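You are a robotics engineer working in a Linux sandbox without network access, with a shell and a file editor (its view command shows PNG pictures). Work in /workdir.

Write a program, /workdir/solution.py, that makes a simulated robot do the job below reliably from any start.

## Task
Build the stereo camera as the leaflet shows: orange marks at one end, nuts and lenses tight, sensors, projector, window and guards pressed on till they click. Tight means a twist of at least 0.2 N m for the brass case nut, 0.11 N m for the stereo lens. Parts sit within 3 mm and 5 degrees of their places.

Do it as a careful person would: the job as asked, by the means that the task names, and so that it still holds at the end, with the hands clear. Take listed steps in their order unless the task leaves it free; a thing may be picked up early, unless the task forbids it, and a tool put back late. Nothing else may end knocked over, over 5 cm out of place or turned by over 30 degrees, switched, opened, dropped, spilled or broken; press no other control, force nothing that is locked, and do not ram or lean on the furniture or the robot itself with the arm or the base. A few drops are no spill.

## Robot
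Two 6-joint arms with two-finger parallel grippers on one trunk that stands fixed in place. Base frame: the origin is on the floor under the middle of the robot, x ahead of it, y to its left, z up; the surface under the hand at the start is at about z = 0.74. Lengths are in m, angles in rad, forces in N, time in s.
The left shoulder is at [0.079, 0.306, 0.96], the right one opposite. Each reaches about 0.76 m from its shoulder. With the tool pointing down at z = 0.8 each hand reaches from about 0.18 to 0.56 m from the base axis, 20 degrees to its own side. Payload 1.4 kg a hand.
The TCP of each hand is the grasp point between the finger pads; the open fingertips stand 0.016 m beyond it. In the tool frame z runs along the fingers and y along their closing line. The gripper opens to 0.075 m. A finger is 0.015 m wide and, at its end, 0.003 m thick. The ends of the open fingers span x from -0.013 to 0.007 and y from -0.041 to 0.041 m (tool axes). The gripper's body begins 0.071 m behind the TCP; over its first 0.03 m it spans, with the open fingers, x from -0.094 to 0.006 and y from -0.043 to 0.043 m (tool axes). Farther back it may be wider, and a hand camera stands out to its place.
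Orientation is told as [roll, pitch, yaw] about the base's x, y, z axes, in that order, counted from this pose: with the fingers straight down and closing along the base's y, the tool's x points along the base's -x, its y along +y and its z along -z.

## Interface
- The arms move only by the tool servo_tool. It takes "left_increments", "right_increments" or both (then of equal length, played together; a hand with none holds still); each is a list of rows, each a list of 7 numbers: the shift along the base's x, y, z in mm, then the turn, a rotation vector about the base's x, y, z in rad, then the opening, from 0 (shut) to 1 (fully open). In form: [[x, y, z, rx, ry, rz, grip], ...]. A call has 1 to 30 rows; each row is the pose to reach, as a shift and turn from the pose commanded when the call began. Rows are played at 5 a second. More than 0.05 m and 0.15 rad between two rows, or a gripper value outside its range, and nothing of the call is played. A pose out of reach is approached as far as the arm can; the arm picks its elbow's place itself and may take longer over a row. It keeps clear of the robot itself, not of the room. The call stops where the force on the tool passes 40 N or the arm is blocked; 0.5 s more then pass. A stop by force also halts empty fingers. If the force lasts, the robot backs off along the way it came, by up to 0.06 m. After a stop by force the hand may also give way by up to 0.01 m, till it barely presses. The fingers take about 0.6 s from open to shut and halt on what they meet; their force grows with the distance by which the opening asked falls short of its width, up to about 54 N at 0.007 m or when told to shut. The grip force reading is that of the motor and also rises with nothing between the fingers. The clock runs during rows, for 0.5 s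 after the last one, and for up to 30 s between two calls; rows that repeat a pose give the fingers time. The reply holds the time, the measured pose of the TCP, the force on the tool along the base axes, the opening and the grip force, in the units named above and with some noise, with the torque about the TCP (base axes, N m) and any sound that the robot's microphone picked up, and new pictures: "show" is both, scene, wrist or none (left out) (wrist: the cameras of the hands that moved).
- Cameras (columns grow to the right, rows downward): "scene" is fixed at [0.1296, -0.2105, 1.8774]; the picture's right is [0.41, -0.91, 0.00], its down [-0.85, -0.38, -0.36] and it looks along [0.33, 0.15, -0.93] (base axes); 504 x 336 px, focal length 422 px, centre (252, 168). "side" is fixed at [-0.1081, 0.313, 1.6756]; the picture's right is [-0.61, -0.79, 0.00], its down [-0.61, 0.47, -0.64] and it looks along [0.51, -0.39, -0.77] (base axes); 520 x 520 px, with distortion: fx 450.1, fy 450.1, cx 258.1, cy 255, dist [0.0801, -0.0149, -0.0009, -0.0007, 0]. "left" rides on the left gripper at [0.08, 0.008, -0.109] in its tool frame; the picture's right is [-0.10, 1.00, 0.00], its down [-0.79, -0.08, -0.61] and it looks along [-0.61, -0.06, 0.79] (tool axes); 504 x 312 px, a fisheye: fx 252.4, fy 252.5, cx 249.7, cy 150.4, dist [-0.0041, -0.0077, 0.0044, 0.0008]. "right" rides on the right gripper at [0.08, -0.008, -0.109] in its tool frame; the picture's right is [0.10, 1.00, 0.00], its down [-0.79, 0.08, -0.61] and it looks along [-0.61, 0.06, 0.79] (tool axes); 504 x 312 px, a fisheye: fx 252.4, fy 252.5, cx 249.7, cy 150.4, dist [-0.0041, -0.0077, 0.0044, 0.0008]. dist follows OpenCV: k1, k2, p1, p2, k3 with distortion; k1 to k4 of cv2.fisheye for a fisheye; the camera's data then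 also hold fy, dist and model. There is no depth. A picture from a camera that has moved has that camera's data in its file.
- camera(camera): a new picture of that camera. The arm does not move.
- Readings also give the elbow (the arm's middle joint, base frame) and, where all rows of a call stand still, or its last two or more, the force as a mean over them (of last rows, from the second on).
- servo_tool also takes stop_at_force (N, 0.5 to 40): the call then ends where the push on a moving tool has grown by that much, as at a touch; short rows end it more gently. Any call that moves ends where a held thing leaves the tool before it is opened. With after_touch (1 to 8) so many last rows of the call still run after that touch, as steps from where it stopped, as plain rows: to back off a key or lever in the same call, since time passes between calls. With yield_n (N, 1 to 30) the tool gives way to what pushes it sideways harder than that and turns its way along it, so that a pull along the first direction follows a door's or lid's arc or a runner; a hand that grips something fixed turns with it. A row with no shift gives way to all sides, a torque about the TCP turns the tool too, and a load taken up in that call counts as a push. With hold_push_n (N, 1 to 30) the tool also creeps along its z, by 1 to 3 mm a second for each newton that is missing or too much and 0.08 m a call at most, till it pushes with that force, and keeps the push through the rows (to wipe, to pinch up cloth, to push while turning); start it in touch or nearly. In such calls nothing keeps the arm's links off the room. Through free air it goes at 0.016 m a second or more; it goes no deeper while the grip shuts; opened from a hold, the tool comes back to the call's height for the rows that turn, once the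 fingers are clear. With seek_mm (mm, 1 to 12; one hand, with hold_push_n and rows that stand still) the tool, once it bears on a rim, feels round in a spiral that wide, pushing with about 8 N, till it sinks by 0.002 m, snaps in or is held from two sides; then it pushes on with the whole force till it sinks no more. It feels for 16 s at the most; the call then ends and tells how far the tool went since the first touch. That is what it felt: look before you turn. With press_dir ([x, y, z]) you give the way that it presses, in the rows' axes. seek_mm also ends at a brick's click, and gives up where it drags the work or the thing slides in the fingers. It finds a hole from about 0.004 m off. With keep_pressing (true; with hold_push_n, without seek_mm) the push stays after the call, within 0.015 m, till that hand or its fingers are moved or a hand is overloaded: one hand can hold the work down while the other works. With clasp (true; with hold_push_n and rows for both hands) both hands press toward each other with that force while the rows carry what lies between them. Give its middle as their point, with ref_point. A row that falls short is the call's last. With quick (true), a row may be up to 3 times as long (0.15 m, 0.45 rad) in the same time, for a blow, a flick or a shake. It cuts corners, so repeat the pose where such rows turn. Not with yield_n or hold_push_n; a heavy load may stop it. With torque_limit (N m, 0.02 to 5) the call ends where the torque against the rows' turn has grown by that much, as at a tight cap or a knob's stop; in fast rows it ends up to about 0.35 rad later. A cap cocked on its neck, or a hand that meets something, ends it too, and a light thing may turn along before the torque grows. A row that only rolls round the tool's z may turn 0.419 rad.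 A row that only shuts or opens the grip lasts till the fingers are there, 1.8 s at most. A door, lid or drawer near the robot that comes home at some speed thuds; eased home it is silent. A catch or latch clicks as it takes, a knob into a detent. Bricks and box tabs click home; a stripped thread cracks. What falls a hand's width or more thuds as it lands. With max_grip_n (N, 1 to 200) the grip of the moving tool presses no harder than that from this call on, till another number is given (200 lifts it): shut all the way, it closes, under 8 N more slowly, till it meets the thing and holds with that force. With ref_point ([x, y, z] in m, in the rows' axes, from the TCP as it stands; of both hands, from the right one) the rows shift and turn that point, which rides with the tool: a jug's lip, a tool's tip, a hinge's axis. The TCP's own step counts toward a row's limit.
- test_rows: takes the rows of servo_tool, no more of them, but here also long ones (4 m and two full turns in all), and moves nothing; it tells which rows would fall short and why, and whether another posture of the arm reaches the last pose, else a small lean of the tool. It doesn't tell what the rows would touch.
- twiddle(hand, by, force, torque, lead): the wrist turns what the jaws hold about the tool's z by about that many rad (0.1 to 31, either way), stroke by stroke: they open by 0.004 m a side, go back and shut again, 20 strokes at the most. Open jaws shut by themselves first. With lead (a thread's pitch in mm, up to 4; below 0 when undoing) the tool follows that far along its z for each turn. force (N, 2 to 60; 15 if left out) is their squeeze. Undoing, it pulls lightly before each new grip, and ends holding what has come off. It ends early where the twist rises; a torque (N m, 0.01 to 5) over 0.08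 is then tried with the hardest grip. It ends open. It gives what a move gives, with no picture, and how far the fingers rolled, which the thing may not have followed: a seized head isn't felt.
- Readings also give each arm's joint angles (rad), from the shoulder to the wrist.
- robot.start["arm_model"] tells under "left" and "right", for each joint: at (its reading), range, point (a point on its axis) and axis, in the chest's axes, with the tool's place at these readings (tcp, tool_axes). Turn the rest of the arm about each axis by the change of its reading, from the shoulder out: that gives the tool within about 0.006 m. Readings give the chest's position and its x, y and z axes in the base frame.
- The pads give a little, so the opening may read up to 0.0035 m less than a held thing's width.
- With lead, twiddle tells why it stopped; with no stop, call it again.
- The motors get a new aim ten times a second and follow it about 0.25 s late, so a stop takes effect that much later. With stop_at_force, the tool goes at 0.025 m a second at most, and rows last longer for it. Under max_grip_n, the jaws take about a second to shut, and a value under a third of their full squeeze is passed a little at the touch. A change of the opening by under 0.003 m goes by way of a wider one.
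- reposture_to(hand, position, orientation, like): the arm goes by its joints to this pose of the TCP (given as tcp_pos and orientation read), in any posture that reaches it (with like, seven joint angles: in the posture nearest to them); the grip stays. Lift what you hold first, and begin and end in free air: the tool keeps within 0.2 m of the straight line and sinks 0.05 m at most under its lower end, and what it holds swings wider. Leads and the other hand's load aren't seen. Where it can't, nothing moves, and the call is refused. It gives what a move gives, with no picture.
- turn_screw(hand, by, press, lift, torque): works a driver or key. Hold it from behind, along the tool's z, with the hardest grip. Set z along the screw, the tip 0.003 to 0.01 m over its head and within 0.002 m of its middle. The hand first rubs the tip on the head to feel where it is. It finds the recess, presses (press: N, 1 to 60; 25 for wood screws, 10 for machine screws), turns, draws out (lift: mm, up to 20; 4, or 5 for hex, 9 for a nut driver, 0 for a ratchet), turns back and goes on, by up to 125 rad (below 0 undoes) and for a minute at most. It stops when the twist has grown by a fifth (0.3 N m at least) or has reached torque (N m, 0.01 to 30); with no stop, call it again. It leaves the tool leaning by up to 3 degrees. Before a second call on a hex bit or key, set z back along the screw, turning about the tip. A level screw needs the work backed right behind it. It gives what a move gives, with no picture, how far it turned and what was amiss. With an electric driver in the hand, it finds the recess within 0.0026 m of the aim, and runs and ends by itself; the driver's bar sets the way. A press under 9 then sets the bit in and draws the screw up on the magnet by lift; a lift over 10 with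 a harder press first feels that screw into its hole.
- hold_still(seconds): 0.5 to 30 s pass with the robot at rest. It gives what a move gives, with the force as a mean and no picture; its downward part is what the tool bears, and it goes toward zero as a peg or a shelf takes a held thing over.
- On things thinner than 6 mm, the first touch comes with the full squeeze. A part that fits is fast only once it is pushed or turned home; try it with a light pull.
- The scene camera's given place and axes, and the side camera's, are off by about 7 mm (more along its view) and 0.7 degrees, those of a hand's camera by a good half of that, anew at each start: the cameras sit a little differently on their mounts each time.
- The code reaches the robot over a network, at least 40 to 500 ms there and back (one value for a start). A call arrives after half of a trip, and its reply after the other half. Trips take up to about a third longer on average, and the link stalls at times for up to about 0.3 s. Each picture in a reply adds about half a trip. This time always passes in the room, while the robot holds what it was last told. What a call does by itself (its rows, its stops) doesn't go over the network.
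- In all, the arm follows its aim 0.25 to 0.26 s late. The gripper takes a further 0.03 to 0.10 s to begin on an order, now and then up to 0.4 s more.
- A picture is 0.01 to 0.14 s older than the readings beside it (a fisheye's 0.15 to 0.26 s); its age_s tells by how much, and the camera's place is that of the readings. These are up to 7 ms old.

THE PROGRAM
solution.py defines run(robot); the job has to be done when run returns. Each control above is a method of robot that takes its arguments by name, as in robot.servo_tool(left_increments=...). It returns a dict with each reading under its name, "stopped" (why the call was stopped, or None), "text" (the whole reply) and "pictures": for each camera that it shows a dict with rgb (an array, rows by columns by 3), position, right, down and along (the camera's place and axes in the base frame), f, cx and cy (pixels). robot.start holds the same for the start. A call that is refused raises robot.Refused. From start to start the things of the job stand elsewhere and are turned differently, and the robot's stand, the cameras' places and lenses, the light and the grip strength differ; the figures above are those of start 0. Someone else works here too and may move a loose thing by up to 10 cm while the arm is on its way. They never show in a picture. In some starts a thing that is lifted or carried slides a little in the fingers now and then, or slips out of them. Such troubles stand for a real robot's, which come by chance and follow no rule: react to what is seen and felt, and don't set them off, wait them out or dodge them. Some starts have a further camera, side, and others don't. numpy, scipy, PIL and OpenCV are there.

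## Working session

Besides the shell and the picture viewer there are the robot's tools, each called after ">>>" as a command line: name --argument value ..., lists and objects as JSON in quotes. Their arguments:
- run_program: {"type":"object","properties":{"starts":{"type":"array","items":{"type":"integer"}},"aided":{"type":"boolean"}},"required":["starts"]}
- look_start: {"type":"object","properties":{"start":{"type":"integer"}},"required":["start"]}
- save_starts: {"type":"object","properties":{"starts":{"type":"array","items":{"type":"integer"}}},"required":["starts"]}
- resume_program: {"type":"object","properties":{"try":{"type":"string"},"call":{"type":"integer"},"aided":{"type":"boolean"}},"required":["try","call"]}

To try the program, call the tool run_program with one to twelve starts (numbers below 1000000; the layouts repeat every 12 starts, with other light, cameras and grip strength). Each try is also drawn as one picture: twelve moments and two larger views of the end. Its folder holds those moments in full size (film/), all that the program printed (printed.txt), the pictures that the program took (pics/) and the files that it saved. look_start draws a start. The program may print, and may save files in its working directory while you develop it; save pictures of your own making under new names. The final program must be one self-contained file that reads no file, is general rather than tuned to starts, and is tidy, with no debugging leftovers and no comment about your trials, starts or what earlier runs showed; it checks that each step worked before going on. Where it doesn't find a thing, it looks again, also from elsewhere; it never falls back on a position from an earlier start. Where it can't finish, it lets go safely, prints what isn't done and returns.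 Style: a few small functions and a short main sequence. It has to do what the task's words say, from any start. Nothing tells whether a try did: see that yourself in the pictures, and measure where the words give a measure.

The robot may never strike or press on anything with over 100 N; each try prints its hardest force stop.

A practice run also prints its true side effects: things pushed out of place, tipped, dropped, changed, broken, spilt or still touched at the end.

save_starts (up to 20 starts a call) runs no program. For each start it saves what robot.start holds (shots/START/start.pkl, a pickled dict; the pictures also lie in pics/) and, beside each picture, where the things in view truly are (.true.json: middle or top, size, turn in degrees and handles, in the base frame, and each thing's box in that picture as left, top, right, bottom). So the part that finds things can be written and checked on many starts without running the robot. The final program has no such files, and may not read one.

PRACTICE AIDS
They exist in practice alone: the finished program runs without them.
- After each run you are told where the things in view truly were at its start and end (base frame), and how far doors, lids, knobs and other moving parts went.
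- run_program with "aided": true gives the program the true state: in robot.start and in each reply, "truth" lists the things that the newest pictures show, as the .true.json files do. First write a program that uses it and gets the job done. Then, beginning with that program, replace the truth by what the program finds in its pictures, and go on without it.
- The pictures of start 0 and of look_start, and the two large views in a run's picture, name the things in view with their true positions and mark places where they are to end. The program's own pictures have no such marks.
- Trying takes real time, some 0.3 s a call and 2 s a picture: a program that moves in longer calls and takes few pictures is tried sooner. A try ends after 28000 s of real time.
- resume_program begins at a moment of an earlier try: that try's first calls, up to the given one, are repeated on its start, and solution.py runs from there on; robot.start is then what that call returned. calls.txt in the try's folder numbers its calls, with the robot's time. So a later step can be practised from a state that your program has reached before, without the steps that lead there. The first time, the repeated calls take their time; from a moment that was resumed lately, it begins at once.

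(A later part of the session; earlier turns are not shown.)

```bash
cd /workdir; cat dev/src/e_find.py dev/src/f_*.py
```

```text
# ---------------------------------------------------------------- finding things anew

WORK_AREA = np.array([[0.16, -0.66], [0.82, 0.66]])
LEAST_QUALITY = {"plate": 0.4, "shell": 0.5, "board": 0.5, "sensor": 0.75, "projector": 0.65, "spacer": 0.42, "nut": 0.5,
                 "window": 0.75, "lens": 0.78, "guard": 0.55}
Sighting = collections.namedtuple("Sighting", "quality kind pose")


def restings(fallen):
    """The ways in which small things can rest; only those of the given kinds may have fallen over."""
    for kind, model in MODELS.items():
        for quarters in range(0 if kind in LONG_KINDS else 1 if kind not in fallen else 2 if kind == "spacer" else 3):
            yaws = range(0, 360, 15) if quarters == 1 else [0, 22, 45, 67] if kind == "sensor" else [0]
            yield from ((kind, model.resting(quarters, math.radians(yaw))) for yaw in yaws)


def correlate(image, template):
    return cv2.matchTemplate(image.astype(np.float32), template.astype(np.float32), cv2.TM_CCORR)


def explained(seen, valid, drawn, least_shown):
    """For each place of a drawing on an image, which share of the image's difference from the table it explains."""
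    weight = (drawn ** 2).sum(-1)
    around = cv2.dilate((weight > 0).astype(np.uint8), np.ones((9, 9)))
    drawn = cv2.GaussianBlur(drawn, (0, 0), 0.8)
    shown = correlate(valid, (drawn ** 2).sum(-1))
    agreement = np.maximum(correlate(seen, drawn), 0)
    gain = np.clip(agreement / (np.abs(shown) + 1), 0.8, 1.25)
    share = gain * (2 * agreement - gain * shown) / (correlate((seen ** 2).sum(-1), around) + 0.02 * weight.sum() + 1)
    return np.where(correlate(valid, weight) > least_shown * weight.sum(), share, -1)


class TableView:
    """A picture as its difference from the bare table, with the light evened out."""

    def __init__(self, picture):
        self.picture, self.camera, self.valid = picture, picture.camera.pose, picture.hidden == 0
        rows, columns = picture.hidden.shape
        self.rays = picture.rays(np.stack(np.meshgrid(np.arange(columns), np.arange(rows)), -1)) @ self.camera[:3, :3].T
        spots = self.spots(self.rays, 0)
        self.near = ((spots > WORK_AREA[0]) & (spots < WORK_AREA[1])).all(-1) & (self.rays[..., 2] < -0.55) & self.valid
        rgb = cv2.GaussianBlur(picture.rgb.astype(np.float32), (0, 0), 0.6) + 1
        table = np.median(rgb[self.near], axis=0) if self.near.any() else np.array(TABLE_GREY)
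        for tolerance, blur in ((0.3, 30), (0.2, 15), (0.12, 10)):
            alike = (np.abs(rgb / table - 1).max(-1, keepdims=True) < tolerance) * np.ones(3, np.float32)
            table = (cv2.GaussianBlur(rgb * alike, (0, 0), blur) + 0.01 * table) / (cv2.GaussianBlur(alike, (0, 0), blur) + 0.01)
        self.seen = (np.minimum(rgb / table, 1.35) - 1) * TABLE_GREY * self.valid[..., None]

    def spots(self, rays, height):
        """Where rays meet the level plane at this height over the table."""
        return self.camera[:2, 3] + rays[..., :2] * (TABLE_Z + height - self.camera[2, 3]) / np.minimum(rays[..., 2:], -1e-6)

    def pixels(self, T, points):
        return self.picture.project(apply(inverse(self.camera) @ T, points))

    def share_shown(self, model, T):
        pixels = self.pixels(T, model.outline)
        x, y = pixels[self.picture.shows(pixels)].round().astype(int).T
        return (self.near & self.valid)[y, x].sum() / len(pixels)

    def leave_out(self, model, T):
        mask = np.zeros(self.valid.shape, np.uint8)
        cv2.fillConvexPoly(mask, cv2.convexHull(self.pixels(T, model.outline).round().astype(np.int32)), 1)
        self.valid &= cv2.dilate(mask, np.ones((5, 5))) == 0
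        self.seen[~self.valid] = 0

    def fit_small(self, kind, resting, pixel, reach):
        """The best place near a pixel for a small thing, which rests as given over the table's origin."""
        model = MODELS[kind]
        middle = model.middle_at(resting)
        T = shifted(resting, np.r_[self.spots(self.rays[pixel[::-1]], middle[2]) - middle[:2], TABLE_Z])
        outline = self.pixels(T, model.outline)
        (x0, y0), (x1, y1) = (outline.min(0) - 4).astype(int), (outline.max(0) + 6).astype(int)
        rays = self.picture.rays(np.stack(np.meshgrid(np.arange(x0, x1), np.arange(y0, y1)), -1)) @ self.camera[:3, :3].T
        _, shape, on_side, colour = model.cast(apply(inverse(T), self.camera[:3, 3]), rays.reshape(-1, 3) @ T[:3, :3])
        light = np.where(on_side, 1.3, 0.7) if abs(T[2, 2]) < 0.5 else 1
        drawn = colour * np.where(shape < 0, 1, light)[:, None] - TABLE_GREY
        crop = np.float32([[1, 0, reach - x0], [0, 1, reach - y0]]), (x1 - x0 + 2 * reach, y1 - y0 + 2 * reach)
        seen, valid = (cv2.warpAffine(image.astype(np.float32), *crop) for image in (self.seen, self.valid))
        shares = explained(seen, valid, drawn.reshape(rays.shape), 0.85)
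        y, x = np.array(np.unravel_index(shares.argmax(), shares.shape)) - reach
        moved = self.spots(self.picture.rays([pixel, np.add(pixel, [x, y])]) @ self.camera[:3, :3].T, middle[2])
        return Sighting(shares.max(), kind, shifted(T, np.r_[moved[1] - moved[0], 0]))

    def small_sightings(self, fallen):
        """For each spot that stands out from its surroundings, the small thing that fits there best."""
        strength = np.linalg.norm(self.seen, axis=2).astype(np.float32)
        size = 0.01 * self.picture.focal[0] / (self.camera[2, 3] - TABLE_Z)
        spot = cv2.GaussianBlur(strength, (0, 0), 0.6 * size) - cv2.GaussianBlur(strength, (0, 0), 1.8 * size)
        peaks = (spot == cv2.dilate(spot, np.ones((int(2 * size) | 1,) * 2))) & (spot > 5) & self.near & self.valid
        return [max((self.fit_small(*resting, (x, y), int(1.5 * size)) for resting in restings(fallen)), key=lambda s: s.quality)
                for y, x in np.argwhere(peaks)]

    def long_sighting(self, kind, step=0.004):
        """The best place and turn for a long thing, sought in the picture as seen from straight above."""
        model, spots = MODELS[kind], self.spots(self.rays[self.near], 0)
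        half = int(model.radius / step) + 5
        grid = np.stack(np.meshgrid(*map(np.arange, spots.min(0) - half * step, spots.max(0) + half * step, [step] * 2), indexing="ij"), -1)
        top = upright(UP * (TABLE_Z + model.heights[model.half[:, 0] > 0.1, 1].max()))
        pixels = self.pixels(top, np.dstack([grid, np.zeros(grid.shape[:2])])).astype(np.float32)
        valid = cv2.remap((self.near & self.valid).astype(np.float32), pixels, None, cv2.INTER_NEAREST)
        seen = cv2.remap(self.seen.astype(np.float32), pixels, None, cv2.INTER_LINEAR) * valid[..., None]
        rays = np.stack(np.meshgrid(*[np.arange(-half, half + 1) * step] * 2, [-5], indexing="ij"), -1).reshape(-1, 3)
        drawn = (model.cast(5 * UP, rays)[3] - TABLE_GREY).reshape(2 * half + 1, -1, 3)
        sightings = []
        for yaw in range(0, 360, 6):
            turned = cv2.warpAffine(drawn, cv2.getRotationMatrix2D((half, half), yaw, 1), drawn.shape[:2])
            shares = explained(seen, valid, turned, 0.75)
            place = grid[half:, half:][np.unravel_index(shares.argmax(), shares.shape)]
            sightings.append(Sighting(shares.max(), kind, upright([*place, TABLE_Z], math.radians(yaw))))
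        return max(sightings, key=lambda sighting: sighting.quality)

    def shows_mark(self, model, T):
        """Whether the orange mark is seen where it should be, which tells the thing's two ends apart."""
        mark = (model.colour == ORANGE).all(1).argmax()
        pixels = self.pixels(T, [[model.middle[mark, 0], y * MM, model.heights[mark, 1]] for y in range(-16, 17, 4)])
        x, y = pixels[self.picture.shows(pixels)].round().astype(int).T
        return (self.seen[y, x, 0] - self.seen[y, x, 2] > 80).sum() > 3

    def confirm(self, sighting):
        """The match of the sighted thing's edges, or None where the picture doesn't bear the sighting out."""
        model, long = MODELS[sighting.kind], sighting.kind in LONG_KINDS
        if sighting.quality < LEAST_QUALITY[sighting.kind]:
            return None
        match = Match(self.picture, lambda at: visible_edges(self.picture, model, at, []), inverse(self.camera) @ sighting.pose,
                      spread([6, 6, 10], 40) if long else spread(2, 30) + on_table(0, 100, sighting.pose))
        return match if match.score > 0.72 and (not long or self.shows_mark(model, self.camera @ match.T)) else None


# ---------------------------------------------------------------- choosing grips

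TILTS = np.radians([8, 15, 22, 29, 36, 43, 49])
FALLEN_TILTS = np.radians([-131, -41, 22, 49, 112, 139, 202, -68])  # against the thing's own axis
ANY_WAY = range(0, 360, 10)
HOVER = 0.058  # clears every part that stands on the table, and every seat's studs
Carry = collections.namedtuple("Carry", "merit thing arm grip taking leaving")


class Grip:
    """Where a thing is held: at x along it, by this width, with the fingertips so high over its foot and the pads so far
    ahead of its axis (mm, degrees). Some grips hide the seat from the hand's camera; they only serve to move the thing."""

    def __init__(self, x, width, tips, yaws, drawback=0.0, hides_seat=False, ahead=0):
        self.x, self.width, self.tips, self.ahead, self.yaws = x * MM, width * MM, tips * MM, ahead * MM, np.radians(yaws)
        self.drawback, self.hides_seat = drawback, hides_seat

    def tool(self, yaw, tilt):
        """Tool poses in the thing's frame."""
        T = tool_pose([self.x, 0, self.tips], yaw, tilt)
        rise = (FINGER[4, 0] - PAD[0]) * np.sin(tilt) + (FINGER[4, 2] - PAD[2]) * np.cos(tilt)
        return shifted(T, np.multiply.outer(rise, UP) + self.ahead * np.cross(T[..., :3, 1], UP) - T[..., :3, :3] @ PAD)


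class FallenGrip(Grip):
    """A grip near a small thing's middle that keeps the fingertips off the table however the thing rests."""

    def __init__(self, kind):
        usual, model = GRIPS[kind][0], MODELS[kind]
        super().__init__(0, usual.width / MM, 0, np.degrees(usual.yaws))
        self.middle, self.room = UP * model.height / 2, np.r_[model.extent, model.height / 2] - 2.5 * MM

    def tool(self, yaw, tilt):
        tips = apply(tool_pose([0, 0, 0], 0, tilt), FINGER[4:7:2] - PAD)
        x, _, z = self.middle + np.clip(0, -self.room - tips.min(0), self.room - tips.max(0))
        T = tool_pose(np.stack([x * np.cos(yaw), x * np.sin(yaw), z + 0 * yaw], -1), yaw, tilt)
        return shifted(T, -T[..., :3, :3] @ PAD)


GRIPS = {
    "board": [*[Grip(e * SINK_X, 15.6, 5, [yaw]) for e in ENDS for yaw in (90, 270)],
              *[Grip(e * SINK_X, 28, 5, [yaw], hides_seat=True) for e in ENDS for yaw in (0, 180)]],
    "shell": [*[Grip(x, 56, 9, [yaw], 0.12 * bool(x)) for x in (-30, 0, 30) for yaw in (0, 180)],
              *[Grip(e * LENS_X, 34.8, 31.5, [yaw], 0.3, hides_seat=True) for e in ENDS for yaw in (70, 90, 110, 250, 270, 290)]],
    "sensor": [Grip(0, 28, 3.5, [0, 90, 180, 270])],
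    "projector": [Grip(0, 28.6, 8, ANY_WAY, ahead=3)],
    "spacer": [Grip(0, 14, 6, ANY_WAY)],
    "nut": [Grip(0, 24, 3.5, ANY_WAY)],
    "window": [Grip(0, 28, 8, ANY_WAY)],
    "lens": [Grip(0, 29.6, 15, ANY_WAY)],
    "guard": [Grip(0, 42, 22, ANY_WAY)],
}
TRUNK = Model(box(0, 0, 135, 420, 90, 260, BLACK), box(0, 0, 110, 110, -700, 700, BLACK))
WALL = Model(box(720, 0, 100, 600, -700, 700, WHITE))  # at the bench's right end, in the plate's frame


def hand_points(opening):
    """Points over the surface of the fingers, the gripper's body and the camera, in the tool frame."""
    depths = np.array([16, 13, 10, 8, 6, 4, 2, 0, -2, -4, -8, -14, -28, -45, -60]) * MM
    thickness = np.interp(-depths, np.array([-16, -5.4, 10.7, 32.8, 58]) * MM, np.array([2.6, 4.7, 7.5, 16.5, 29]) * MM)
    finger = [[x, y, z] for z, thick in zip(depths, thickness) for x in np.linspace(z - 20 * MM, 6.7 * MM, 3 + (z < -0.01))
              for y in (0, thick)]
    body = list(itertools.product([-0.094, -0.044, 0.01], [-0.045, 0, 0.045], [-0.071, -0.11, -0.15]))
    camera = [[x, y, z] for x, z in ((0.04, -0.12), (0.068, -0.116), (0.09, -0.099), (0.107, -0.121)) for y in (-0.022, 0, 0.022)]
    return np.vstack([*on_both_fingers(np.array(finger), opening), body, camera])


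def carried(points, T):
    return points @ np.swapaxes(T[..., :3, :3], -1, -2) + T[..., None, :3, 3]


def clearance(points, T, things):
    """For one or many poses, how near the points that ride on them come to the things, the wall and the trunk."""
    world = carried(points, T)
    room = np.full(world.shape[:-1], 0.05)
    fixed = [(TRUNK, upright(UP * TABLE_Z))] + [(WALL, thing.pose) for thing in things if thing.kind == "plate"]
    for model, place in fixed + [(thing.model, thing.pose) for thing in things]:
        local = (world - place[:3, 3]) @ place[:3, :3]
        near = (np.abs(local[..., :2]) < model.extent + 0.02).all(-1) & (local[..., 2] < model.height + 0.02)
        room[near] = np.minimum(room[near], model.distance(local[near]))
    return room.min(-1)


def roomy_opening(T, width, least_play, things):
    """An opening with as much play round this width as the neighbours leave room for."""
    plays = np.array([16, 13, 10, 7, 4]) * MM
    return width + next((play for play in plays if clearance(hand_points(width + play), T, things) > min(3 * MM, play / 3)), least_play)


def ease(arm, T, bend=0.5):
    """How well the arm reaches poses: 1 or more at ease, below 0 not at all."""
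    joints = arm.joints_for(T)
    spare = (np.minimum(joints - JOINT_LOW, JOINT_HIGH - joints) - JOINT_MARGIN).min(-1)
    return np.minimum(spare / 0.1, (joints[..., 2] - bend) / 0.5)


def merit(arm, T, opening, things, hover=HOVER):
    """How good poses are to pick or place at, and to come down to from above."""
    value = np.full(T.shape[:-2], -9.0)
    level = (np.abs(T[..., 2, 1]) < 0.15) & (T[..., 2, 2] < -0.55) & (T[..., 2, 0] < 0.7)
    T = T[level]
    worth = np.minimum(np.minimum(ease(arm, T), 2 * ease(arm, shifted(T, UP * hover), 0.4)), 1)
    good = worth > 0
    if good.any():
        points = hand_points(opening)
        room = np.minimum(clearance(points, T[good], things), clearance(points, shifted(T[good], UP * hover), []))
        worth[good] = np.minimum(worth[good], np.minimum(room / (3 * MM), 0.8 + room / 0.075))
    for mishap in arm.mishaps:
        worth -= 0.25 * np.exp(-(((T - mishap)[:, :2, 3] / 0.04) ** 2).sum(1) - 2 * ((T - mishap)[:, :3, :3] ** 2).sum((1, 2)))
    joints = arm.joints_for(T)
    value[level] = worth - 0.1 * (joints[:, 4] - math.pi / 2) ** 2 - 0.03 * joints[:, 5] ** 2
    return value


class Holds:
    """All the ways to hold a thing: by either arm, with each grip, at each tilt."""

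    def __init__(self, arms, thing, obstacles):
        self.thing, self.obstacles = thing, obstacles
        grips, tilts = ([FallenGrip(thing.kind)], FALLEN_TILTS) if thing.quarters else (GRIPS[thing.kind], TILTS)
        self.ways = list(itertools.product(arms, grips, tilts))
        self.first, self.taking = self.rate(thing.pose[None], 10 * MM, obstacles)

    def rate(self, places, play, obstacles, swing=0.0, hover=HOVER):
        """For each way and each place of the thing, the best merit and the tool's pose on the thing that has it."""
        values, tools = [], []
        for arm, grip, tilt in self.ways:
            turned = grip.tool(grip.yaws, tilt)
            value = merit(arm, places[:, None] @ turned, grip.width + play, obstacles, hover)
            for turn in swing * np.array([-1, -0.5, 0.5, 1]) if swing else ():
                there = merit(arm, places[:, None] @ grip.tool(grip.yaws + turn, tilt), grip.width, obstacles)
                value = np.minimum(value, np.maximum(there + 0.5, np.minimum(value / 2, 0.4) if abs(turn) > 0.5 else -9))
                value -= 0.1 * swing * (there < 0.6)
            values.append(value.max(1) - 0.3 * (tilt - 0.35) ** 2 * (self.thing.quarters == 0) - grip.drawback)
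            tools.append(turned[value.argmax(1)])
        return np.array(values), np.array(tools)

    def rate_place(self, place):
        return self.rate(place[None], 3 * MM, self.obstacles)

    def rate_seat(self, seat):
        values, tools = self.rate(seat.pose[None], 3 * MM, self.obstacles, max(seat.step.turns), seat.hover)
        return values - [[9 * grip.hides_seat] for _, grip, _ in self.ways], tools

    def carry(self, last, leaving):
        """The best way to take the thing to a place that has been rated."""
        value = np.minimum(self.first, last)[:, 0]
        best = np.argmax(value + 0.2 * np.maximum(self.first, last)[:, 0])
        return Carry(value[best], self.thing, *self.ways[best][:2], self.taking[best, 0], leaving[best, 0])

    def detour(self, places):
        return 0.15 * np.linalg.norm(places[:, :3, 3] - self.thing.position, axis=1)

    def stopover(self, places, last):
        """Of the places, the best one to set the thing down and take it anew on the way to a rated place, with its merit."""
        for obstacles in ([], self.obstacles):
            between = self.rate(places, 12 * MM, obstacles)[0]
            there, onward = np.minimum(self.first, between).max(0), np.minimum(between, last).max(0)
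            value = np.minimum(there, onward)
            order = np.argsort(self.detour(places) - value - 0.2 * np.maximum(there, onward) - 0.1 * between.max(0))[:60]
            places = places[order]
        return value[order[0]], places[0]


def widest_stroke(arms, kind, position, obstacles):
    """The arm, tilt and range of yaws that turn a round thing farthest in one stroke. A bent arm is steadier."""
    grip, strokes = GRIPS[kind][0], []
    for arm, tilt, bend in itertools.product(arms, TILTS, (0.5, 0.75)):
        yaws = bearing(arm.hand, position) + np.radians(np.arange(-110, 111, 5))
        tools = shifted(grip.tool(yaws, tilt), position)
        good = ((ease(arm, tools, bend) > 0.4) & (ease(arm, shifted(tools, UP * (MODELS[kind].height - grip.tips + 0.012))) > 0)
                & (clearance(hand_points(grip.width + 9 * MM), tools, obstacles) > 2.2 * MM))
        runs = [yaws[list(run)] for usable, run in itertools.groupby(range(len(yaws)), good.__getitem__) if usable]
        runs = [run[max(0, len(run) - 34) // 2:][:34] for run in runs if len(run) > 4]
        strokes += [(np.ptp(run) + 4 * bend - 0.6 * abs(tilt - 0.3) - 0.3 * len(arm.mishaps), arm, tilt, run[-1], run[0]) for run in runs]
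    if not strokes:
        raise Trouble(f"there is no room to turn the {kind}")
    return max(strokes, key=lambda stroke: stroke[0])[1:]
```

```bash
cd /workdir; cat dev/src/g_*.py
```

```text
# ---------------------------------------------------------------- the two arms at the table

COUNTS = {"plate": 1, "board": 1, "sensor": 2, "projector": 1, "spacer": 2, "shell": 1, "nut": 2, "lens": 2, "window": 1, "guard": 2}
# Stances of the left hand from which its camera sees its half of the table; the right hand's are mirrored.
VIEWS = np.array([
    [0.50, 0.20, 0.95, -0.4, 0.2], [0.45, 0.14, 0.92, 1.2, -0.15], [0.40, 0.30, 0.95, 0.0, 0.0], [0.40, 0.40, 0.95, -1.2, -0.15],
    [0.25, 0.30, 0.95, 0.0, -0.15], [0.40, 0.30, 0.95, 0.8, 0.0], [0.50, 0.30, 0.95, 0.8, 0.2], [0.50, 0.40, 0.98, 0.8, 0.3],
    [0.45, 0.07, 0.92, 1.2, -0.3], [0.50, 0.14, 0.95, -1.2, 0.3], [0.50, 0.30, 0.95, -0.8, 0.2], [0.45, 0.40, 0.92, -1.2, -0.15]])
PLATE_VIEWS = np.array([[-0.06, 0.06, 0.19, -0.2, 0.1], [-0.12, 0.1, 0.15, -0.6, 0.3], [-0.03, 0.03, 0.12, -0.2, 0.4]])  # from the plate
PARKED = np.array([0.26, 0.42, 0.92, 0.5, 0.1])
LEAFLET_GAP, LEAFLET_LEAN = 0.115, 0.4  # the leaflet leans back from at least this far behind the plate
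BENCH = np.array([[-0.225, -0.48], [LEAFLET_GAP, 0.52]])  # the room for parts, from the plate


def mirrored(arm, stance):
    return pose_of(stance * np.array([1, SIDE[arm.hand], 1, SIDE[arm.hand], 1]))


def gently(rows):
    """The share of a way that is done after each row, where it is to be started and stopped gently."""
    count = np.arange(1, math.ceil(rows) + 3)
    pace = np.minimum(1, 0.35 * np.minimum(count, count[::-1]))
    return np.cumsum(pace) / pace.sum()


def paced(arm, stances, speed):
    """Tool poses along a line of stances, a row apart."""
    stances = np.vstack([np.linspace(a, b, 12) for a, b in zip(stances, stances[1:])])
    steps, bends = np.diff(stances, axis=0), np.diff(arm.joints_for(pose_of(stances))[:, 2])
    rows = np.max([5 * np.linalg.norm(steps[:, :3], axis=1), 1.8 * np.linalg.norm(steps[:, 3:], axis=1), 1.5 * np.abs(bends)], 0) / speed
    marks = np.r_[0, np.cumsum(rows + 1e-6)]
    return pose_of(np.stack([np.interp(gently(marks[-1]) * marks[-1], marks, column) for column in stances.T], -1))


def raised(arm, stance, level, bend=0.42):
    """The stance at this height or its own, tilted or drawn in toward the shoulder as far as that takes."""
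    stance = np.r_[stance[:2], max(stance[2], level), stance[3:]]
    inward = np.r_[shoulder(arm.hand)[:2] - stance[:2], 0, 0, 0]
    tries = stance + np.vstack([np.outer(np.arange(0, 0.5, 0.05), np.eye(5)[4]), np.outer(np.arange(0, 0.3, 0.01), inward)])
    return tries[np.argmax(ease(arm, pose_of(tries), bend) > 0)]


class Cell:
    """The arms, the things on the table and what is believed about them."""

    def __init__(self, robot):
        self.belief, self.things, self.picture = Belief(), [], None
        self.arms = [Arm(robot, self.belief, hand) for hand in SIDE]
        self.busy, self.fallen = self.arms[0], set()  # the arm that moved last, and the kinds of which one may have fallen over

    def the(self, kind):
        return next((thing for thing in self.things if thing.kind == kind), None)

    def loose(self, kind):
        return [thing for thing in self.things if thing.kind == kind and thing.parent is None]

    def others(self, *left_out):
        return [thing for thing in self.things if thing not in left_out]

    def forget(self, thing):
        if thing in self.things:
            self.things.remove(thing)
            self.belief.remove(thing)

    def admit(self, sighting, match):
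        place = slid(sighting.pose, match.picture.camera.pose @ match.T)
        thing = Thing(self.belief, sighting.kind, None, place, on_table(50, 300, place))
        self.things = sorted(self.things + [thing], key=lambda t: -t.model.radius)
        believe(match, thing)
        return thing

    def look(self, arm, reach=0.25):
        """Updates the belief from the hand camera. Returns for each thing in view how well it shows."""
        self.picture, found = arm.picture(), {}
        self.picture.hide_fingers(arm.width)
        near = [thing for thing in self.things if np.linalg.norm(thing.position - arm.camera.position) < reach + thing.model.radius]
        for _ in range(2):
            for thing in near:
                if not found.get(thing):
                    found[thing] = recognise(self.picture, thing, self.things)
            standing = [found[thing] for thing in near if thing is not arm.held and found[thing] is not None]
            if any(standing) or not standing:
                break
            arm.doubt()
        return found

    def scan_long(self, arm):
        """Looks, and also takes in long things that lie in new places."""
        found = self.look(arm, 0.56)
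        for kind in LONG_KINDS:
            known = self.the(kind)
            if known is None or known.parent is None and found.get(known) == 0:
                view = TableView(self.picture)
                sighting = view.long_sighting(kind)
                match = view.confirm(sighting)
                if match and known and kind == "plate":
                    believe(match, known)
                    found = self.look(arm, 0.56)
                elif match:
                    self.forget(known)
                    found[self.admit(sighting, match)] = match.score
        return found

    def scan(self, arm):
        """The same for all things; small ones that have gone are forgotten."""
        found, view, taken = self.scan_long(arm), TableView(self.picture), []
        loose = [thing for thing in self.things if thing.parent is None and thing.kind not in LONG_KINDS]
        for thing in self.others(*loose):
            if thing.parent is not None or thing.kind == "plate" or found.get(thing):
                view.leave_out(thing.model, thing.pose)
        gone = {thing for thing in loose if found.get(thing) == 0 and view.share_shown(thing.model, thing.pose) == 1}
        for sighting in sorted(view.small_sightings(self.fallen), key=lambda s: -s.quality):
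            place = MODELS[sighting.kind].middle_at(sighting.pose)
            match = all(np.linalg.norm(place - other) > 0.022 for other in taken) and view.confirm(sighting)
            if match:
                taken.append(place)
                there = {thing for thing in loose if np.linalg.norm(thing.model.middle_at(thing.pose) - place) < 0.022}
                same = {thing for thing in there if thing.kind == sighting.kind and found.get(thing) != 0
                        and (thing.pose[:3, 2] @ sighting.pose[:3, 2] > 0.7 or (found.get(thing) or 0) > match.score)}
                gone |= there - same
                if not same:
                    found[self.admit(sighting, match)] = match.score
        for thing in gone:
            self.forget(thing)
        return found

    def survey(self, enough, scan):
        """Goes over the table with both hand cameras, a few views at a time, until enough is found."""
        for first, arm in itertools.product(range(0, len(VIEWS), 4), self.arms):
            for view in VIEWS[first:first + 4]:
                if enough():
                    return
                self.view_from(arm, mirrored(arm, view), scan)

    def view_from(self, arm, goal, scan):
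        arm.opening = FULL_OPENING
        self.visit(arm, pose_of(raised(arm, stance_of(arm.hand, goal), 0, 0.7)))
        if not arm.calibrated:
            arm.calibrate_camera()
        return scan(arm)

    def locate(self, arm):
        """Learns on the plate where the hand truly is, from scratch if the pictures don't bear out what is believed."""
        plate = self.the("plate")
        for _ in range(3):
            shown = (self.view_from(arm, shifted(mirrored(arm, view), plate.position), self.scan_long).get(plate) for view in PLATE_VIEWS)
            if all(itertools.islice(shown, 1, None)):
                return
            arm.unlearn()
        raise Trouble(f"the {arm.hand} hand's camera doesn't make out the base plate")

    def get_bearings(self):
        """Finds the plate, the two hands and then the parts."""
        for arm in sorted(self.arms, key=lambda arm: -SIDE[arm.hand] * arm.pose[1, 3]):
            arm.calibrate_camera()
            self.park(arm)
        self.survey(lambda: self.the("plate"), self.scan_long)
        if not self.the("plate"):
            raise Trouble("the base plate isn't to be seen")
        for arm in self.arms:
            self.locate(arm)
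        self.survey(lambda: all(len(self.loose(kind)) >= count for kind, count in COUNTS.items()), self.scan)

    def far_limit(self, heights):
        """How far ahead of the robot something may be at these heights without nearing the leaflet."""
        plate = self.the("plate")
        return (plate.position[0] if plate else 1) + LEAFLET_GAP + LEAFLET_LEAN * (heights - TABLE_Z)

    def free_places(self, thing, yaws, quarters=0, step=0.02):
        """Poses to set a thing down in, on the bench round the plate and clear of the other things."""
        low, high = self.the("plate").position[:2] + BENCH
        turned = [thing.model.resting(quarters, yaw) for yaw in np.radians(yaws)]
        places = np.array([shifted(T, [x, y, TABLE_Z]) for x, y, T in itertools.product(*map(np.arange, low, high, [step] * 2), turned)])
        corners = carried(np.c_[CORNERS * thing.model.extent, np.zeros(4)], places)[..., :2]
        places = places[((corners > low) & (corners < high)).all((1, 2))]
        return places[clearance(thing.model.footprint, places, self.others(thing)) > 0.015]

    def route(self, arm, goal):
        """Stances that lead to a pose by the lowest way that is clear, going across only between the trunk and the leaflet."""
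        start, end = stance_of(arm.hand, arm.pose), stance_of(arm.hand, goal)
        load = apply(arm.held.local, arm.held.model.outline) if arm.held else FINGER[4:5]
        points, obstacles, routes = np.vstack([hand_points(arm.opening), load]), self.others(arm.held), []
        both = pose_of(np.array([start, end]))
        hanging = carried(load, both) - both[:, None, :3, 3]
        drop, sweep = -hanging[..., 2].min(), np.linalg.norm(hanging[..., :2], axis=2).max()
        needed = min(0.025 if sweep > 0.1 else 0.015, 0.8 * clearance(points, both, obstacles).min())
        for level, near_limit in itertools.product(np.arange(TABLE_Z + HOVER + drop, 1.0, 0.015), (0, 0.33)):
            over = [raised(arm, stance, level) for stance in (start, end)]
            front = [np.r_[np.clip(stance[0], near_limit, self.far_limit(stance[2] - drop) - sweep), stance[1:]] for stance in over]
            stances = [start, over[0], *front, over[1], end]
            poses = paced(arm, stances, 0.04)
            routes.append((min(clearance(points, poses, obstacles).min() - needed, (ease(arm, poses, 0.5).min() + 0.3) / 20, 0), stances))
            if routes[-1][0] == 0:
                break
        return max(routes, key=lambda route: route[0])[1]

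    def travel(self, arm, goal, **options):
        self.busy = arm
        for _ in range(3):
            if arm.adrift:
                arm.nudge(np.r_[UP * 0.045, 0, 0, 0], speed=0.1)
                arm.find_command()
            arm.follow([*paced(arm, self.route(arm, goal), 0.12 if arm.held else 0.18)[:-1], goal], **options)
            if not arm.adrift and np.linalg.norm(arm.pose[:3, 3] - goal[:3, 3]) < 0.03:
                return
            arm.adrift = True
        raise Trouble(f"the {arm.hand} arm doesn't get where it should")

    def park(self, arm):
        if np.linalg.norm(arm.pose[:3, 3] - mirrored(arm, PARKED)[:3, 3]) > 0.04:
            self.travel(arm, mirrored(arm, PARKED), rest=1)

    def visit(self, arm, goal):
        """Brings the hand to rest at a pose for a picture, with the other arm out of its way."""
        for other in self.arms:
            if other is not arm:
                self.park(other)
        self.travel(arm, goal, rest=3, look=True)
```

```bash
cd /workdir; cat dev/src/h_*.py
```

```text
# ---------------------------------------------------------------- picking up and setting down

STOP_YAWS = {"board": range(0, 360, 15), "shell": range(0, 360, 15), "sensor": [0, 30, 60]}


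def straddle(cell, arm, thing, tool):
    """Brings the open fingers down round a thing from above it, to the pose that tool() gives."""
    top = apply(thing.pose, thing.model.outline)[:, 2].max() - apply(tool(), FINGER)[:, 2].min()

    def over(up):
        return shifted(tool(), UP * up)

    arm.glide(over(top + 0.012), rest=3, look=True)
    if cell.look(arm).get(thing) == 0 and thing.parent is None:
        cell.forget(thing)
        raise Moved(f"the {thing.kind} is no longer where it lay")
    arm.settle(lambda: over(top + 0.006), 1.5 * MM)
    arm.nudge(difference(arm.pose, over(0.005)))
    arm.nudge(difference(arm.pose, over(0)), rest=3, look=True)
    cell.look(arm)
    arm.settle(tool, 2 * MM, 2)
    if np.linalg.norm(apply(arm.pose, PAD) - apply(tool(), PAD)) > 7 * MM:
        raise Trouble(f"the fingers don't get round the {thing.kind}")


def pick_up(cell, carry):
    """Takes a loose thing and lifts it."""
    _, thing, arm, grip, taking, leaving = carry
    planned, arm.opening = thing.position, min(FULL_OPENING, grip.width + 16 * MM)
    cell.visit(arm, shifted(thing.pose @ taking, UP * HOVER))
    if not cell.scan(arm).get(thing) or thing not in cell.things:
        cell.forget(thing)
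        raise Moved(f"the {thing.kind} is no longer where it lay")
    tool, others = thing.pose @ taking, cell.others(thing)
    if np.linalg.norm(thing.position - planned) > 0.02 or clearance(hand_points(grip.width + 5 * MM), tool, others) < 0:
        raise Moved(f"the {thing.kind} doesn't lie as it seemed to")
    arm.opening = min(FULL_OPENING, roomy_opening(tool, grip.width, 4 * MM, others))
    straddle(cell, arm, thing, lambda: thing.pose @ taking)
    arm.set_opening(0, 3, max_grip_n=200)
    if abs(arm.width + MM - grip.width) > 3 * MM:
        arm.set_opening(grip.width + 16 * MM, 2)
        cell.forget(thing)
        raise Trouble(f"the fingers didn't close on the {thing.kind}")
    arm.hold(thing, taking, leaving)
    arm.glide(shifted(arm.pose, UP * 0.04), speed=0.07, rest=3, look=True)
    cell.look(arm)


def let_go(cell, arm):
    """Opens round the held thing, which then counts as loose, and lifts the hand clear."""
    thing, opening = arm.held, roomy_opening(arm.pose, arm.held_width + MM, 2.5 * MM, cell.others(arm.held))
    arm.held = None
    arm.glide(arm.pose, speed=0.02, push=1.5, rest=1)
    thing.hand_to(None)
    arm.set_opening(opening, 3)
    if arm.width < opening - 1.2 * MM:  # the fingers press on the part's neighbours, and would lift them
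        arm.set_opening(arm.width - 0.5 * MM, 3)
    arm.glide(shifted(arm.pose, UP * 0.05), rest=3, look=True)


def set_down(cell, arm, place):
    """Puts the held thing on the table."""
    thing = arm.held

    def over(up):
        return shifted(place, UP * up) @ inverse(thing.local)

    cell.visit(arm, over(HOVER))
    cell.scan(arm)
    if min(clearance(thing.model.footprint, place, cell.others(thing)) - 5 * MM,
           clearance(hand_points(arm.width), over(0), cell.others(thing)) + MM) < 0:
        raise Moved("something lies where the part was to be set down")
    arm.glide(over(0.015), rest=3, look=True)
    cell.look(arm)
    arm.glide(over(0), speed=0.04, push=2.5, rest=3)
    let_go(cell, arm)
    thing.put(None, slid(place, thing.pose), on_table(3, 30, place))
    if cell.look(arm).get(thing) == 0:
        cell.forget(thing)
        cell.fallen.add(thing.kind)


def put_aside(cell, arm):
    """Sets the held thing down at a near free place."""
    thing = arm.held
    quarters = np.argmin([(thing.model.resting(k) @ inverse(thing.local))[2, 2] for k in range(3)]) if thing.kind in cell.fallen else 0
    for _ in range(3):
        places = cell.free_places(thing, range(0, 360, 15), quarters)
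        tools = places @ inverse(thing.local)
        value = merit(arm, tools, arm.held_width + 12 * MM, cell.others(thing)) - np.linalg.norm(tools[:, :3, 3] - arm.pose[:3, 3], axis=1)
        with contextlib.suppress(Moved):
            return set_down(cell, arm, places[value.argmax()])
    raise Trouble("there is no place to set the part down")


def way_up(cell, holds):
    """Where to carry a fallen part to have it a quarter turn nearer to upright, or first to where that can be done."""
    goals, stops = (cell.free_places(holds.thing, range(0, 360, 30) if k == 1 else [0], k, 0.05)
                    for k in holds.thing.quarters - np.array([1, 0]))
    last = holds.rate(goals, 12 * MM, holds.obstacles)[0]
    value = np.minimum(holds.first, last).max(0)
    if value.max() > 0.25:
        return goals[np.argmax(value + 0.2 * last.max(0) - holds.detour(goals))]
    return holds.stopover(stops, last.max(1, keepdims=True))[1]


def next_carry(cell, seat):
    """The best way to take a part toward its seat, and the place on the table where it has to stop, if any."""
    things = cell.loose(seat.step.kind)
    things = [thing for thing in things if seat.is_under(thing)] or [thing for thing in things if not thing.quarters] or things
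    options = [Holds(cell.arms, thing, cell.others(thing)) for thing in things]
    carry, holds = max(((holds.carry(*holds.rate_seat(seat)), holds) for holds in options), key=lambda pair: pair[0].merit)
    if carry.thing.quarters:
        place = way_up(cell, holds)
    elif carry.merit < 0.3:
        value, place = holds.stopover(cell.free_places(carry.thing, STOP_YAWS.get(seat.step.kind, [0])), holds.rate_seat(seat)[0])
        place = place if value > carry.merit + 0.15 else None
    else:
        place = None
    return (carry, None) if place is None else (holds.carry(*holds.rate_place(place)), place)


def fetch(cell, seat):
    """Gets a part into a hand that can take it to the seat, by way of stops on the table if need be."""
    kind = seat.step.kind
    for _ in range(10):
        cell.survey(lambda: cell.loose(kind), cell.scan)
        if not cell.loose(kind):
            raise Trouble(f"no {kind} is to be seen")
        carry, place = next_carry(cell, seat)
        if carry.merit < -0.3:
            cell.forget(carry.thing)
            raise Trouble(f"the {kind} is out of reach")
        try:
            pick_up(cell, carry)
            if place is None:
                return carry.arm
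            set_down(cell, carry.arm, place)
        except Moved:
            cell.fallen.add(kind)
            free_hands(cell)
    raise Trouble(f"the {kind} can't be picked up")


def free_hands(cell):
    for arm in cell.arms:
        if arm.held:
            with contextlib.suppress(Slipped):
                put_aside(cell, arm)
        for thing in cell.things[:]:
            if thing.parent is arm:
                cell.forget(thing)


# ---------------------------------------------------------------- fitting a part

# A part's seat lies at x and z on its base; on the way down the part has to pass rims this high above it (mm).
Step = collections.namedtuple("Step", "kind base x z rims turns clicks torque", defaults=([0], False, None))
WIGGLE, SWEEP = [0, -0.12, 0.12, 0], np.linspace(-0.8, 0.8, 13)
STEPS = [
    Step("board", "plate", 0, 17.3, [42.7]),
    *[Step("sensor", "board", e * LENS_X, 1.7, [5.6], [0, 0.05, -0.05, 0], True) for e in ENDS],
    Step("projector", "board", 0, 1.7, [5.6], SWEEP, True),
    *[Step("spacer", "plate", e * STUD_X, 19.3, [40.7], WIGGLE) for e in ENDS],
    Step("shell", "plate", 0, 14.3, [20]),
    *[Step("nut", "plate", e * STUD_X, 44.5, [15.5], WIGGLE, torque=0.2) for e in ENDS],
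    *[Step("lens", "shell", e * LENS_X, 32.6, [5.6], WIGGLE, torque=0.11) for e in ENDS],
    Step("window", "shell", 0, 25.7, [4.8], WIGGLE, True),
    *[Step("guard", "shell", e * LENS_X, 30.5, [41, 7.5], WIGGLE, True) for e in ENDS],
]
THREAD_LENGTH = {"nut": 5.3 * MM, "lens": 3.2 * MM}
# Tries to get past a rim: how far beside the seat to aim (mm), and how hard to land (N).
LANDINGS = [(0, 0, 3), (0, 0, 4), (0, 0, 6), (1.2, 0, 4), (-1.2, 0, 4), (0, 1.2, 4), (0, -1.2, 4)]
SEAT_VIEWS = np.array([[-0.04, 0.04, 0.14, -0.2, 0.2], [-0.03, 0.05, 0.11, -0.8, 0.35]])  # from the seat


class Seat:
    """The place of one step's part on what is built so far."""

    def __init__(self, cell, step):
        self.step, self.base, self.long = step, cell.the(step.base), step.kind in LONG_KINDS
        self.local, self.thread = upright([step.x * MM, 0, step.z * MM]), THREAD_LENGTH.get(step.kind, 0)
        self.holes = np.array([[e * STUD_X * MM, 0, 0] for e in ENDS]) * self.long
        self.hover = HOVER + 0.012 * self.long

    @property
    def pose(self):
        return self.base.pose @ self.local

    def offsets(self, thing):
        """How far the thing's holes are from their places."""
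        return apply(inverse(self.pose) @ thing.pose, self.holes) - self.holes

    def height(self, thing):
        return self.offsets(thing)[:, 2].max()

    def is_under(self, thing, tolerance=0.015):
        return np.abs(self.offsets(thing)[:, :2]).max() < tolerance

    def tool(self, thing, up, turn=0.0, aside=(0, 0)):
        """Where the hand holds the thing this high over the seat."""
        return self.pose @ upright([*aside, up], turn) @ inverse(thing.local)

    def assume(self, thing, up):
        """Takes the thing to sit this high over the seat, within the play that it has there."""
        thing.put(self.base, shifted(self.local, UP * up), spread([0.7, 0.7, 0.3], [2, 2, 6 if self.long else 30]))


def try_entry(cell, arm, seat, rim, turns, aside, push):
    """Lines the held part up just over a rim, lands it, and twists it there. Returns whether it sank in."""
    thing, goal = arm.held, lambda up: seat.tool(thing, rim + up, turns[0], aside)
    arm.glide(goal(0.008))
    arm.glide(goal(0.003), rest=3, look=True)
    cell.look(arm)
    arm.settle(lambda: goal(0.004), MM if seat.long else 0.6 * MM, 7, apply(thing.local, seat.holes))
    start = seat.offsets(thing)[:, 2].mean()
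    bias = difference(arm.command_for(goal(start - rim)), arm.command) * [1, 1, 0, 1, 1, 1]

    def command(up, turn, force):
        return stepped(arm.command_for(seat.tool(thing, up, turn, aside), force), bias)

    path = [command(up, turns[0], 0) for up in np.linspace(start, rim - MM, 4)[1:]]
    path += [command(rim - MM, turns[0], force) for force in range(1, push + 1)]
    for turn in [*turns[1:], None]:
        arm.play(path + path[-1:] * 2, look=True)
        cell.look(arm)
        sunk = seat.height(thing) < max(rim - 1.8 * MM, seat.thread + 1.7 * MM)
        if sunk and seat.is_under(thing, 4 * MM) or arm.clicked or seat.thread and abs(arm.torque) > 0.3:
            return True
        if sunk:
            break
        if turn is not None:
            bias[:2] += 0.6 * (apply(seat.pose, [*aside, 0]) - thing.position)[:2]
            path = straight(arm.command, command(rim - MM, turn, 0.8 * push), 1, 0.06)
    return False


def push_home(cell, arm, seat):
    """Slides the entered part down and presses it, harder and harder if it is to click."""
    thing, clicks = arm.held, seat.step.clicks
    turn = 0 if seat.long or thing.kind == "sensor" else yaw_of(inverse(seat.pose) @ thing.pose)
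    if seat.height(thing) > seat.thread + 0.006:
        arm.glide(seat.tool(thing, seat.thread + 0.002, turn), speed=0.03)
    for push in (5, 8, 12, 16, 20) if clicks else (2.5, 5):
        arm.glide(seat.tool(thing, seat.thread, turn), speed=0.04, push=push, rest=3, look=True)
        cell.look(arm)
        if arm.adrift or (arm.clicked if clicks else seat.height(thing) < seat.thread + (3.5 if seat.long else 2.2) * MM):
            break
    if push > 3 and not arm.adrift:
        arm.glide(arm.pose, speed=0.03, push=3, rest=1)


def hover_over(cell, arm, seat):
    """Holds the part over its seat. Where it hides all that is built, the hand first looks past it."""
    cell.visit(arm, seat.tool(arm.held, seat.hover))
    found = cell.look(arm)
    if not found.get(seat.base) and not found.get(cell.the("plate")):
        arm.glide(shifted(seat.tool(arm.held, seat.hover), [-0.06, 0, 0]), rest=3, look=True)
        cell.look(arm)
        arm.glide(seat.tool(arm.held, seat.hover), rest=2)


def insert(cell, arm, seat):
    """Brings the held part onto its seat."""
    thing, rims = arm.held, [rim * MM for rim in seat.step.rims]
    turns = [turn for turn in seat.step.turns if abs(turn) < 0.3 or ease(arm, seat.tool(thing, rims[0] + 0.008, turn)) > 0
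             and clearance(hand_points(arm.held_width + 3 * MM), seat.tool(thing, 0, turn), cell.others(thing)) > 0]
    hover_over(cell, arm, seat)
    arm.clicked, misfits = False, 0
    for count, (x, y, push) in enumerate(LANDINGS):
        aside, push = np.array([x, y]) * MM * (1.6 if seat.long else 1), min(push, 4) if seat.long else push
        if arm.adrift:
            rims = [rim * MM for rim in seat.step.rims]
            hover_over(cell, arm, seat)
        while try_entry(cell, arm, seat, rims[0], turns, aside, push):
            if len(rims) > 1:
                rims.pop(0)
                continue
            push_home(cell, arm, seat)
            if arm.clicked or not seat.step.clicks:
                return
            misfits += 1
            break
        if misfits > 1 or count > 1 and len(turns) < len(seat.step.turns):
            break
        turns.reverse()
    raise Trouble(f"the {thing.kind} doesn't go onto its seat")


def screw_down(cell, thing, seat, torque):
    """Turns a nut or lens, stroke by stroke, until it resists with this torque. Returns how far the hand turned it."""
    arm, tilt, first, last = widest_stroke(cell.arms, thing.kind, seat.pose[:3, 3], cell.others(thing))
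    grip, turned = GRIPS[thing.kind][0], 0.0

    def at(yaw):
        return shifted(grip.tool(yaw, tilt), thing.position - UP * min(0, seat.height(thing)))

    arm.opening = grip.width + 9 * MM
    cell.visit(arm, shifted(at(first), UP * (thing.model.height - grip.tips + 0.015)))
    cell.look(arm)
    straddle(cell, arm, thing, lambda: at(first))
    while turned < 60:
        arm.set_opening(0, 1, max_grip_n=50 if thing.kind == "nut" else 35)
        yaws = np.linspace(first, last, 1 + math.ceil((first - last) / 0.135))
        if abs(arm.width + MM - grip.width) < 4 * MM:
            arm.follow(map(at, yaws[1:]), push=3 if turned < 5 else 1.5, rest=1, torque_limit=torque)
        turned += first - stance_of(arm.hand, arm.pose)[3]
        thing.loosen(spread([0.1, 0.1, 1], 1))
        slipped = abs(arm.width + MM - grip.width) > 4 * MM
        if slipped or arm.adrift:
            arm.set_opening(grip.width + 9 * MM, 2, max_grip_n=200)
            if slipped:
                raise Trouble(f"the fingers didn't hold the {thing.kind}")
            return turned
        arm.glide(arm.pose)
        arm.opening = grip.width + 9 * MM
        back = [last, last, *(last + (first - last) * gently((first - last) / 0.27))]
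        arm.follow(map(at, back), rest=2, quick=True, look=True, max_grip_n=200)
        cell.look(arm)
        arm.settle(lambda: at(first), 3 * MM, 2)
    raise Trouble(f"the {thing.kind} turns without getting tight")


def tighten(cell, thing, seat):
    """Screws the part down until, taken anew, it hardly yields to well over its torque."""
    for _ in range(5):
        if screw_down(cell, thing, seat, seat.step.torque + 0.1) < 0.7 and seat.height(thing) < 2.5 * MM:
            return seat.assume(thing, 0)
    raise Trouble(f"the {thing.kind} doesn't get tight")


def is_seated(cell, arm, thing, seat, least=0.0):
    """Whether the part is seen on its seat, by at least this score. In doubt, the hand looks from other sides."""
    for view in [None] * (not seat.long) + list(SEAT_VIEWS):
        seat.assume(thing, seat.thread)
        found = cell.look(arm) if view is None else cell.view_from(arm, shifted(mirrored(arm, view), seat.pose[:3, 3]), cell.look)
        if (found.get(thing) or 0) > least and np.abs(seat.offsets(thing) - UP * seat.thread).max() < 2.5 * MM:
            seat.assume(thing, seat.thread)
            return True
    thing.hand_to(None)
    if (found.get(thing) or 0) <= least:
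        cell.forget(thing)
    return False


def place_part(cell, seat):
    """Fetches a part and leaves it on its seat."""
    arm = fetch(cell, seat)
    thing, least = arm.held, 0.0
    try:
        insert(cell, arm, seat)
        let_go(cell, arm)
    except Slipped:
        if not seat.is_under(thing):
            raise
        least = 0.75
    if not is_seated(cell, arm, thing, seat, least):
        raise Trouble(f"the {thing.kind} doesn't sit on its seat")
    if seat.step.clicks and not arm.clicked:
        thing.hand_to(None)
        raise Trouble(f"the {thing.kind} hasn't clicked")
    thing.fast = True
    return thing


def persist(cell, kind, action, *arguments):
    """Does something, and after a mishap begins it anew with empty hands, in another way if there is one."""
    for arm in cell.arms:
        arm.mishaps.clear()
    for tries_left in range(5, -1, -1):
        try:
            free_hands(cell)
            if tries_left == 3 and cell.the("plate"):
                for arm in cell.arms:
                    cell.locate(arm)
            return action(cell, *arguments)
        except Trouble as trouble:
            cell.fallen.add(kind)
            if not isinstance(trouble, Slipped):
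                cell.busy.mishaps.append(cell.busy.pose)
            if not tries_left:
                raise


def fit(cell, step):
    """Carries out one step of the leaflet."""
    seat = Seat(cell, step)
    thing = persist(cell, step.kind, place_part, seat)
    if step.torque:
        persist(cell, step.kind, tighten, thing, seat)


def run(robot):
    cell, steps = Cell(robot), list(STEPS)
    try:
        persist(cell, "plate", Cell.get_bearings)
        while steps:
            fit(cell, steps[0])
            steps.pop(0)
    except (Trouble, robot.Refused) as trouble:
        print(f"Stopped, as {trouble}. Not fitted: {', '.join(step.kind for step in steps)}.")
    with contextlib.suppress(Trouble, robot.Refused):
        free_hands(cell)
        for arm in cell.arms:
            cell.park(arm)
```

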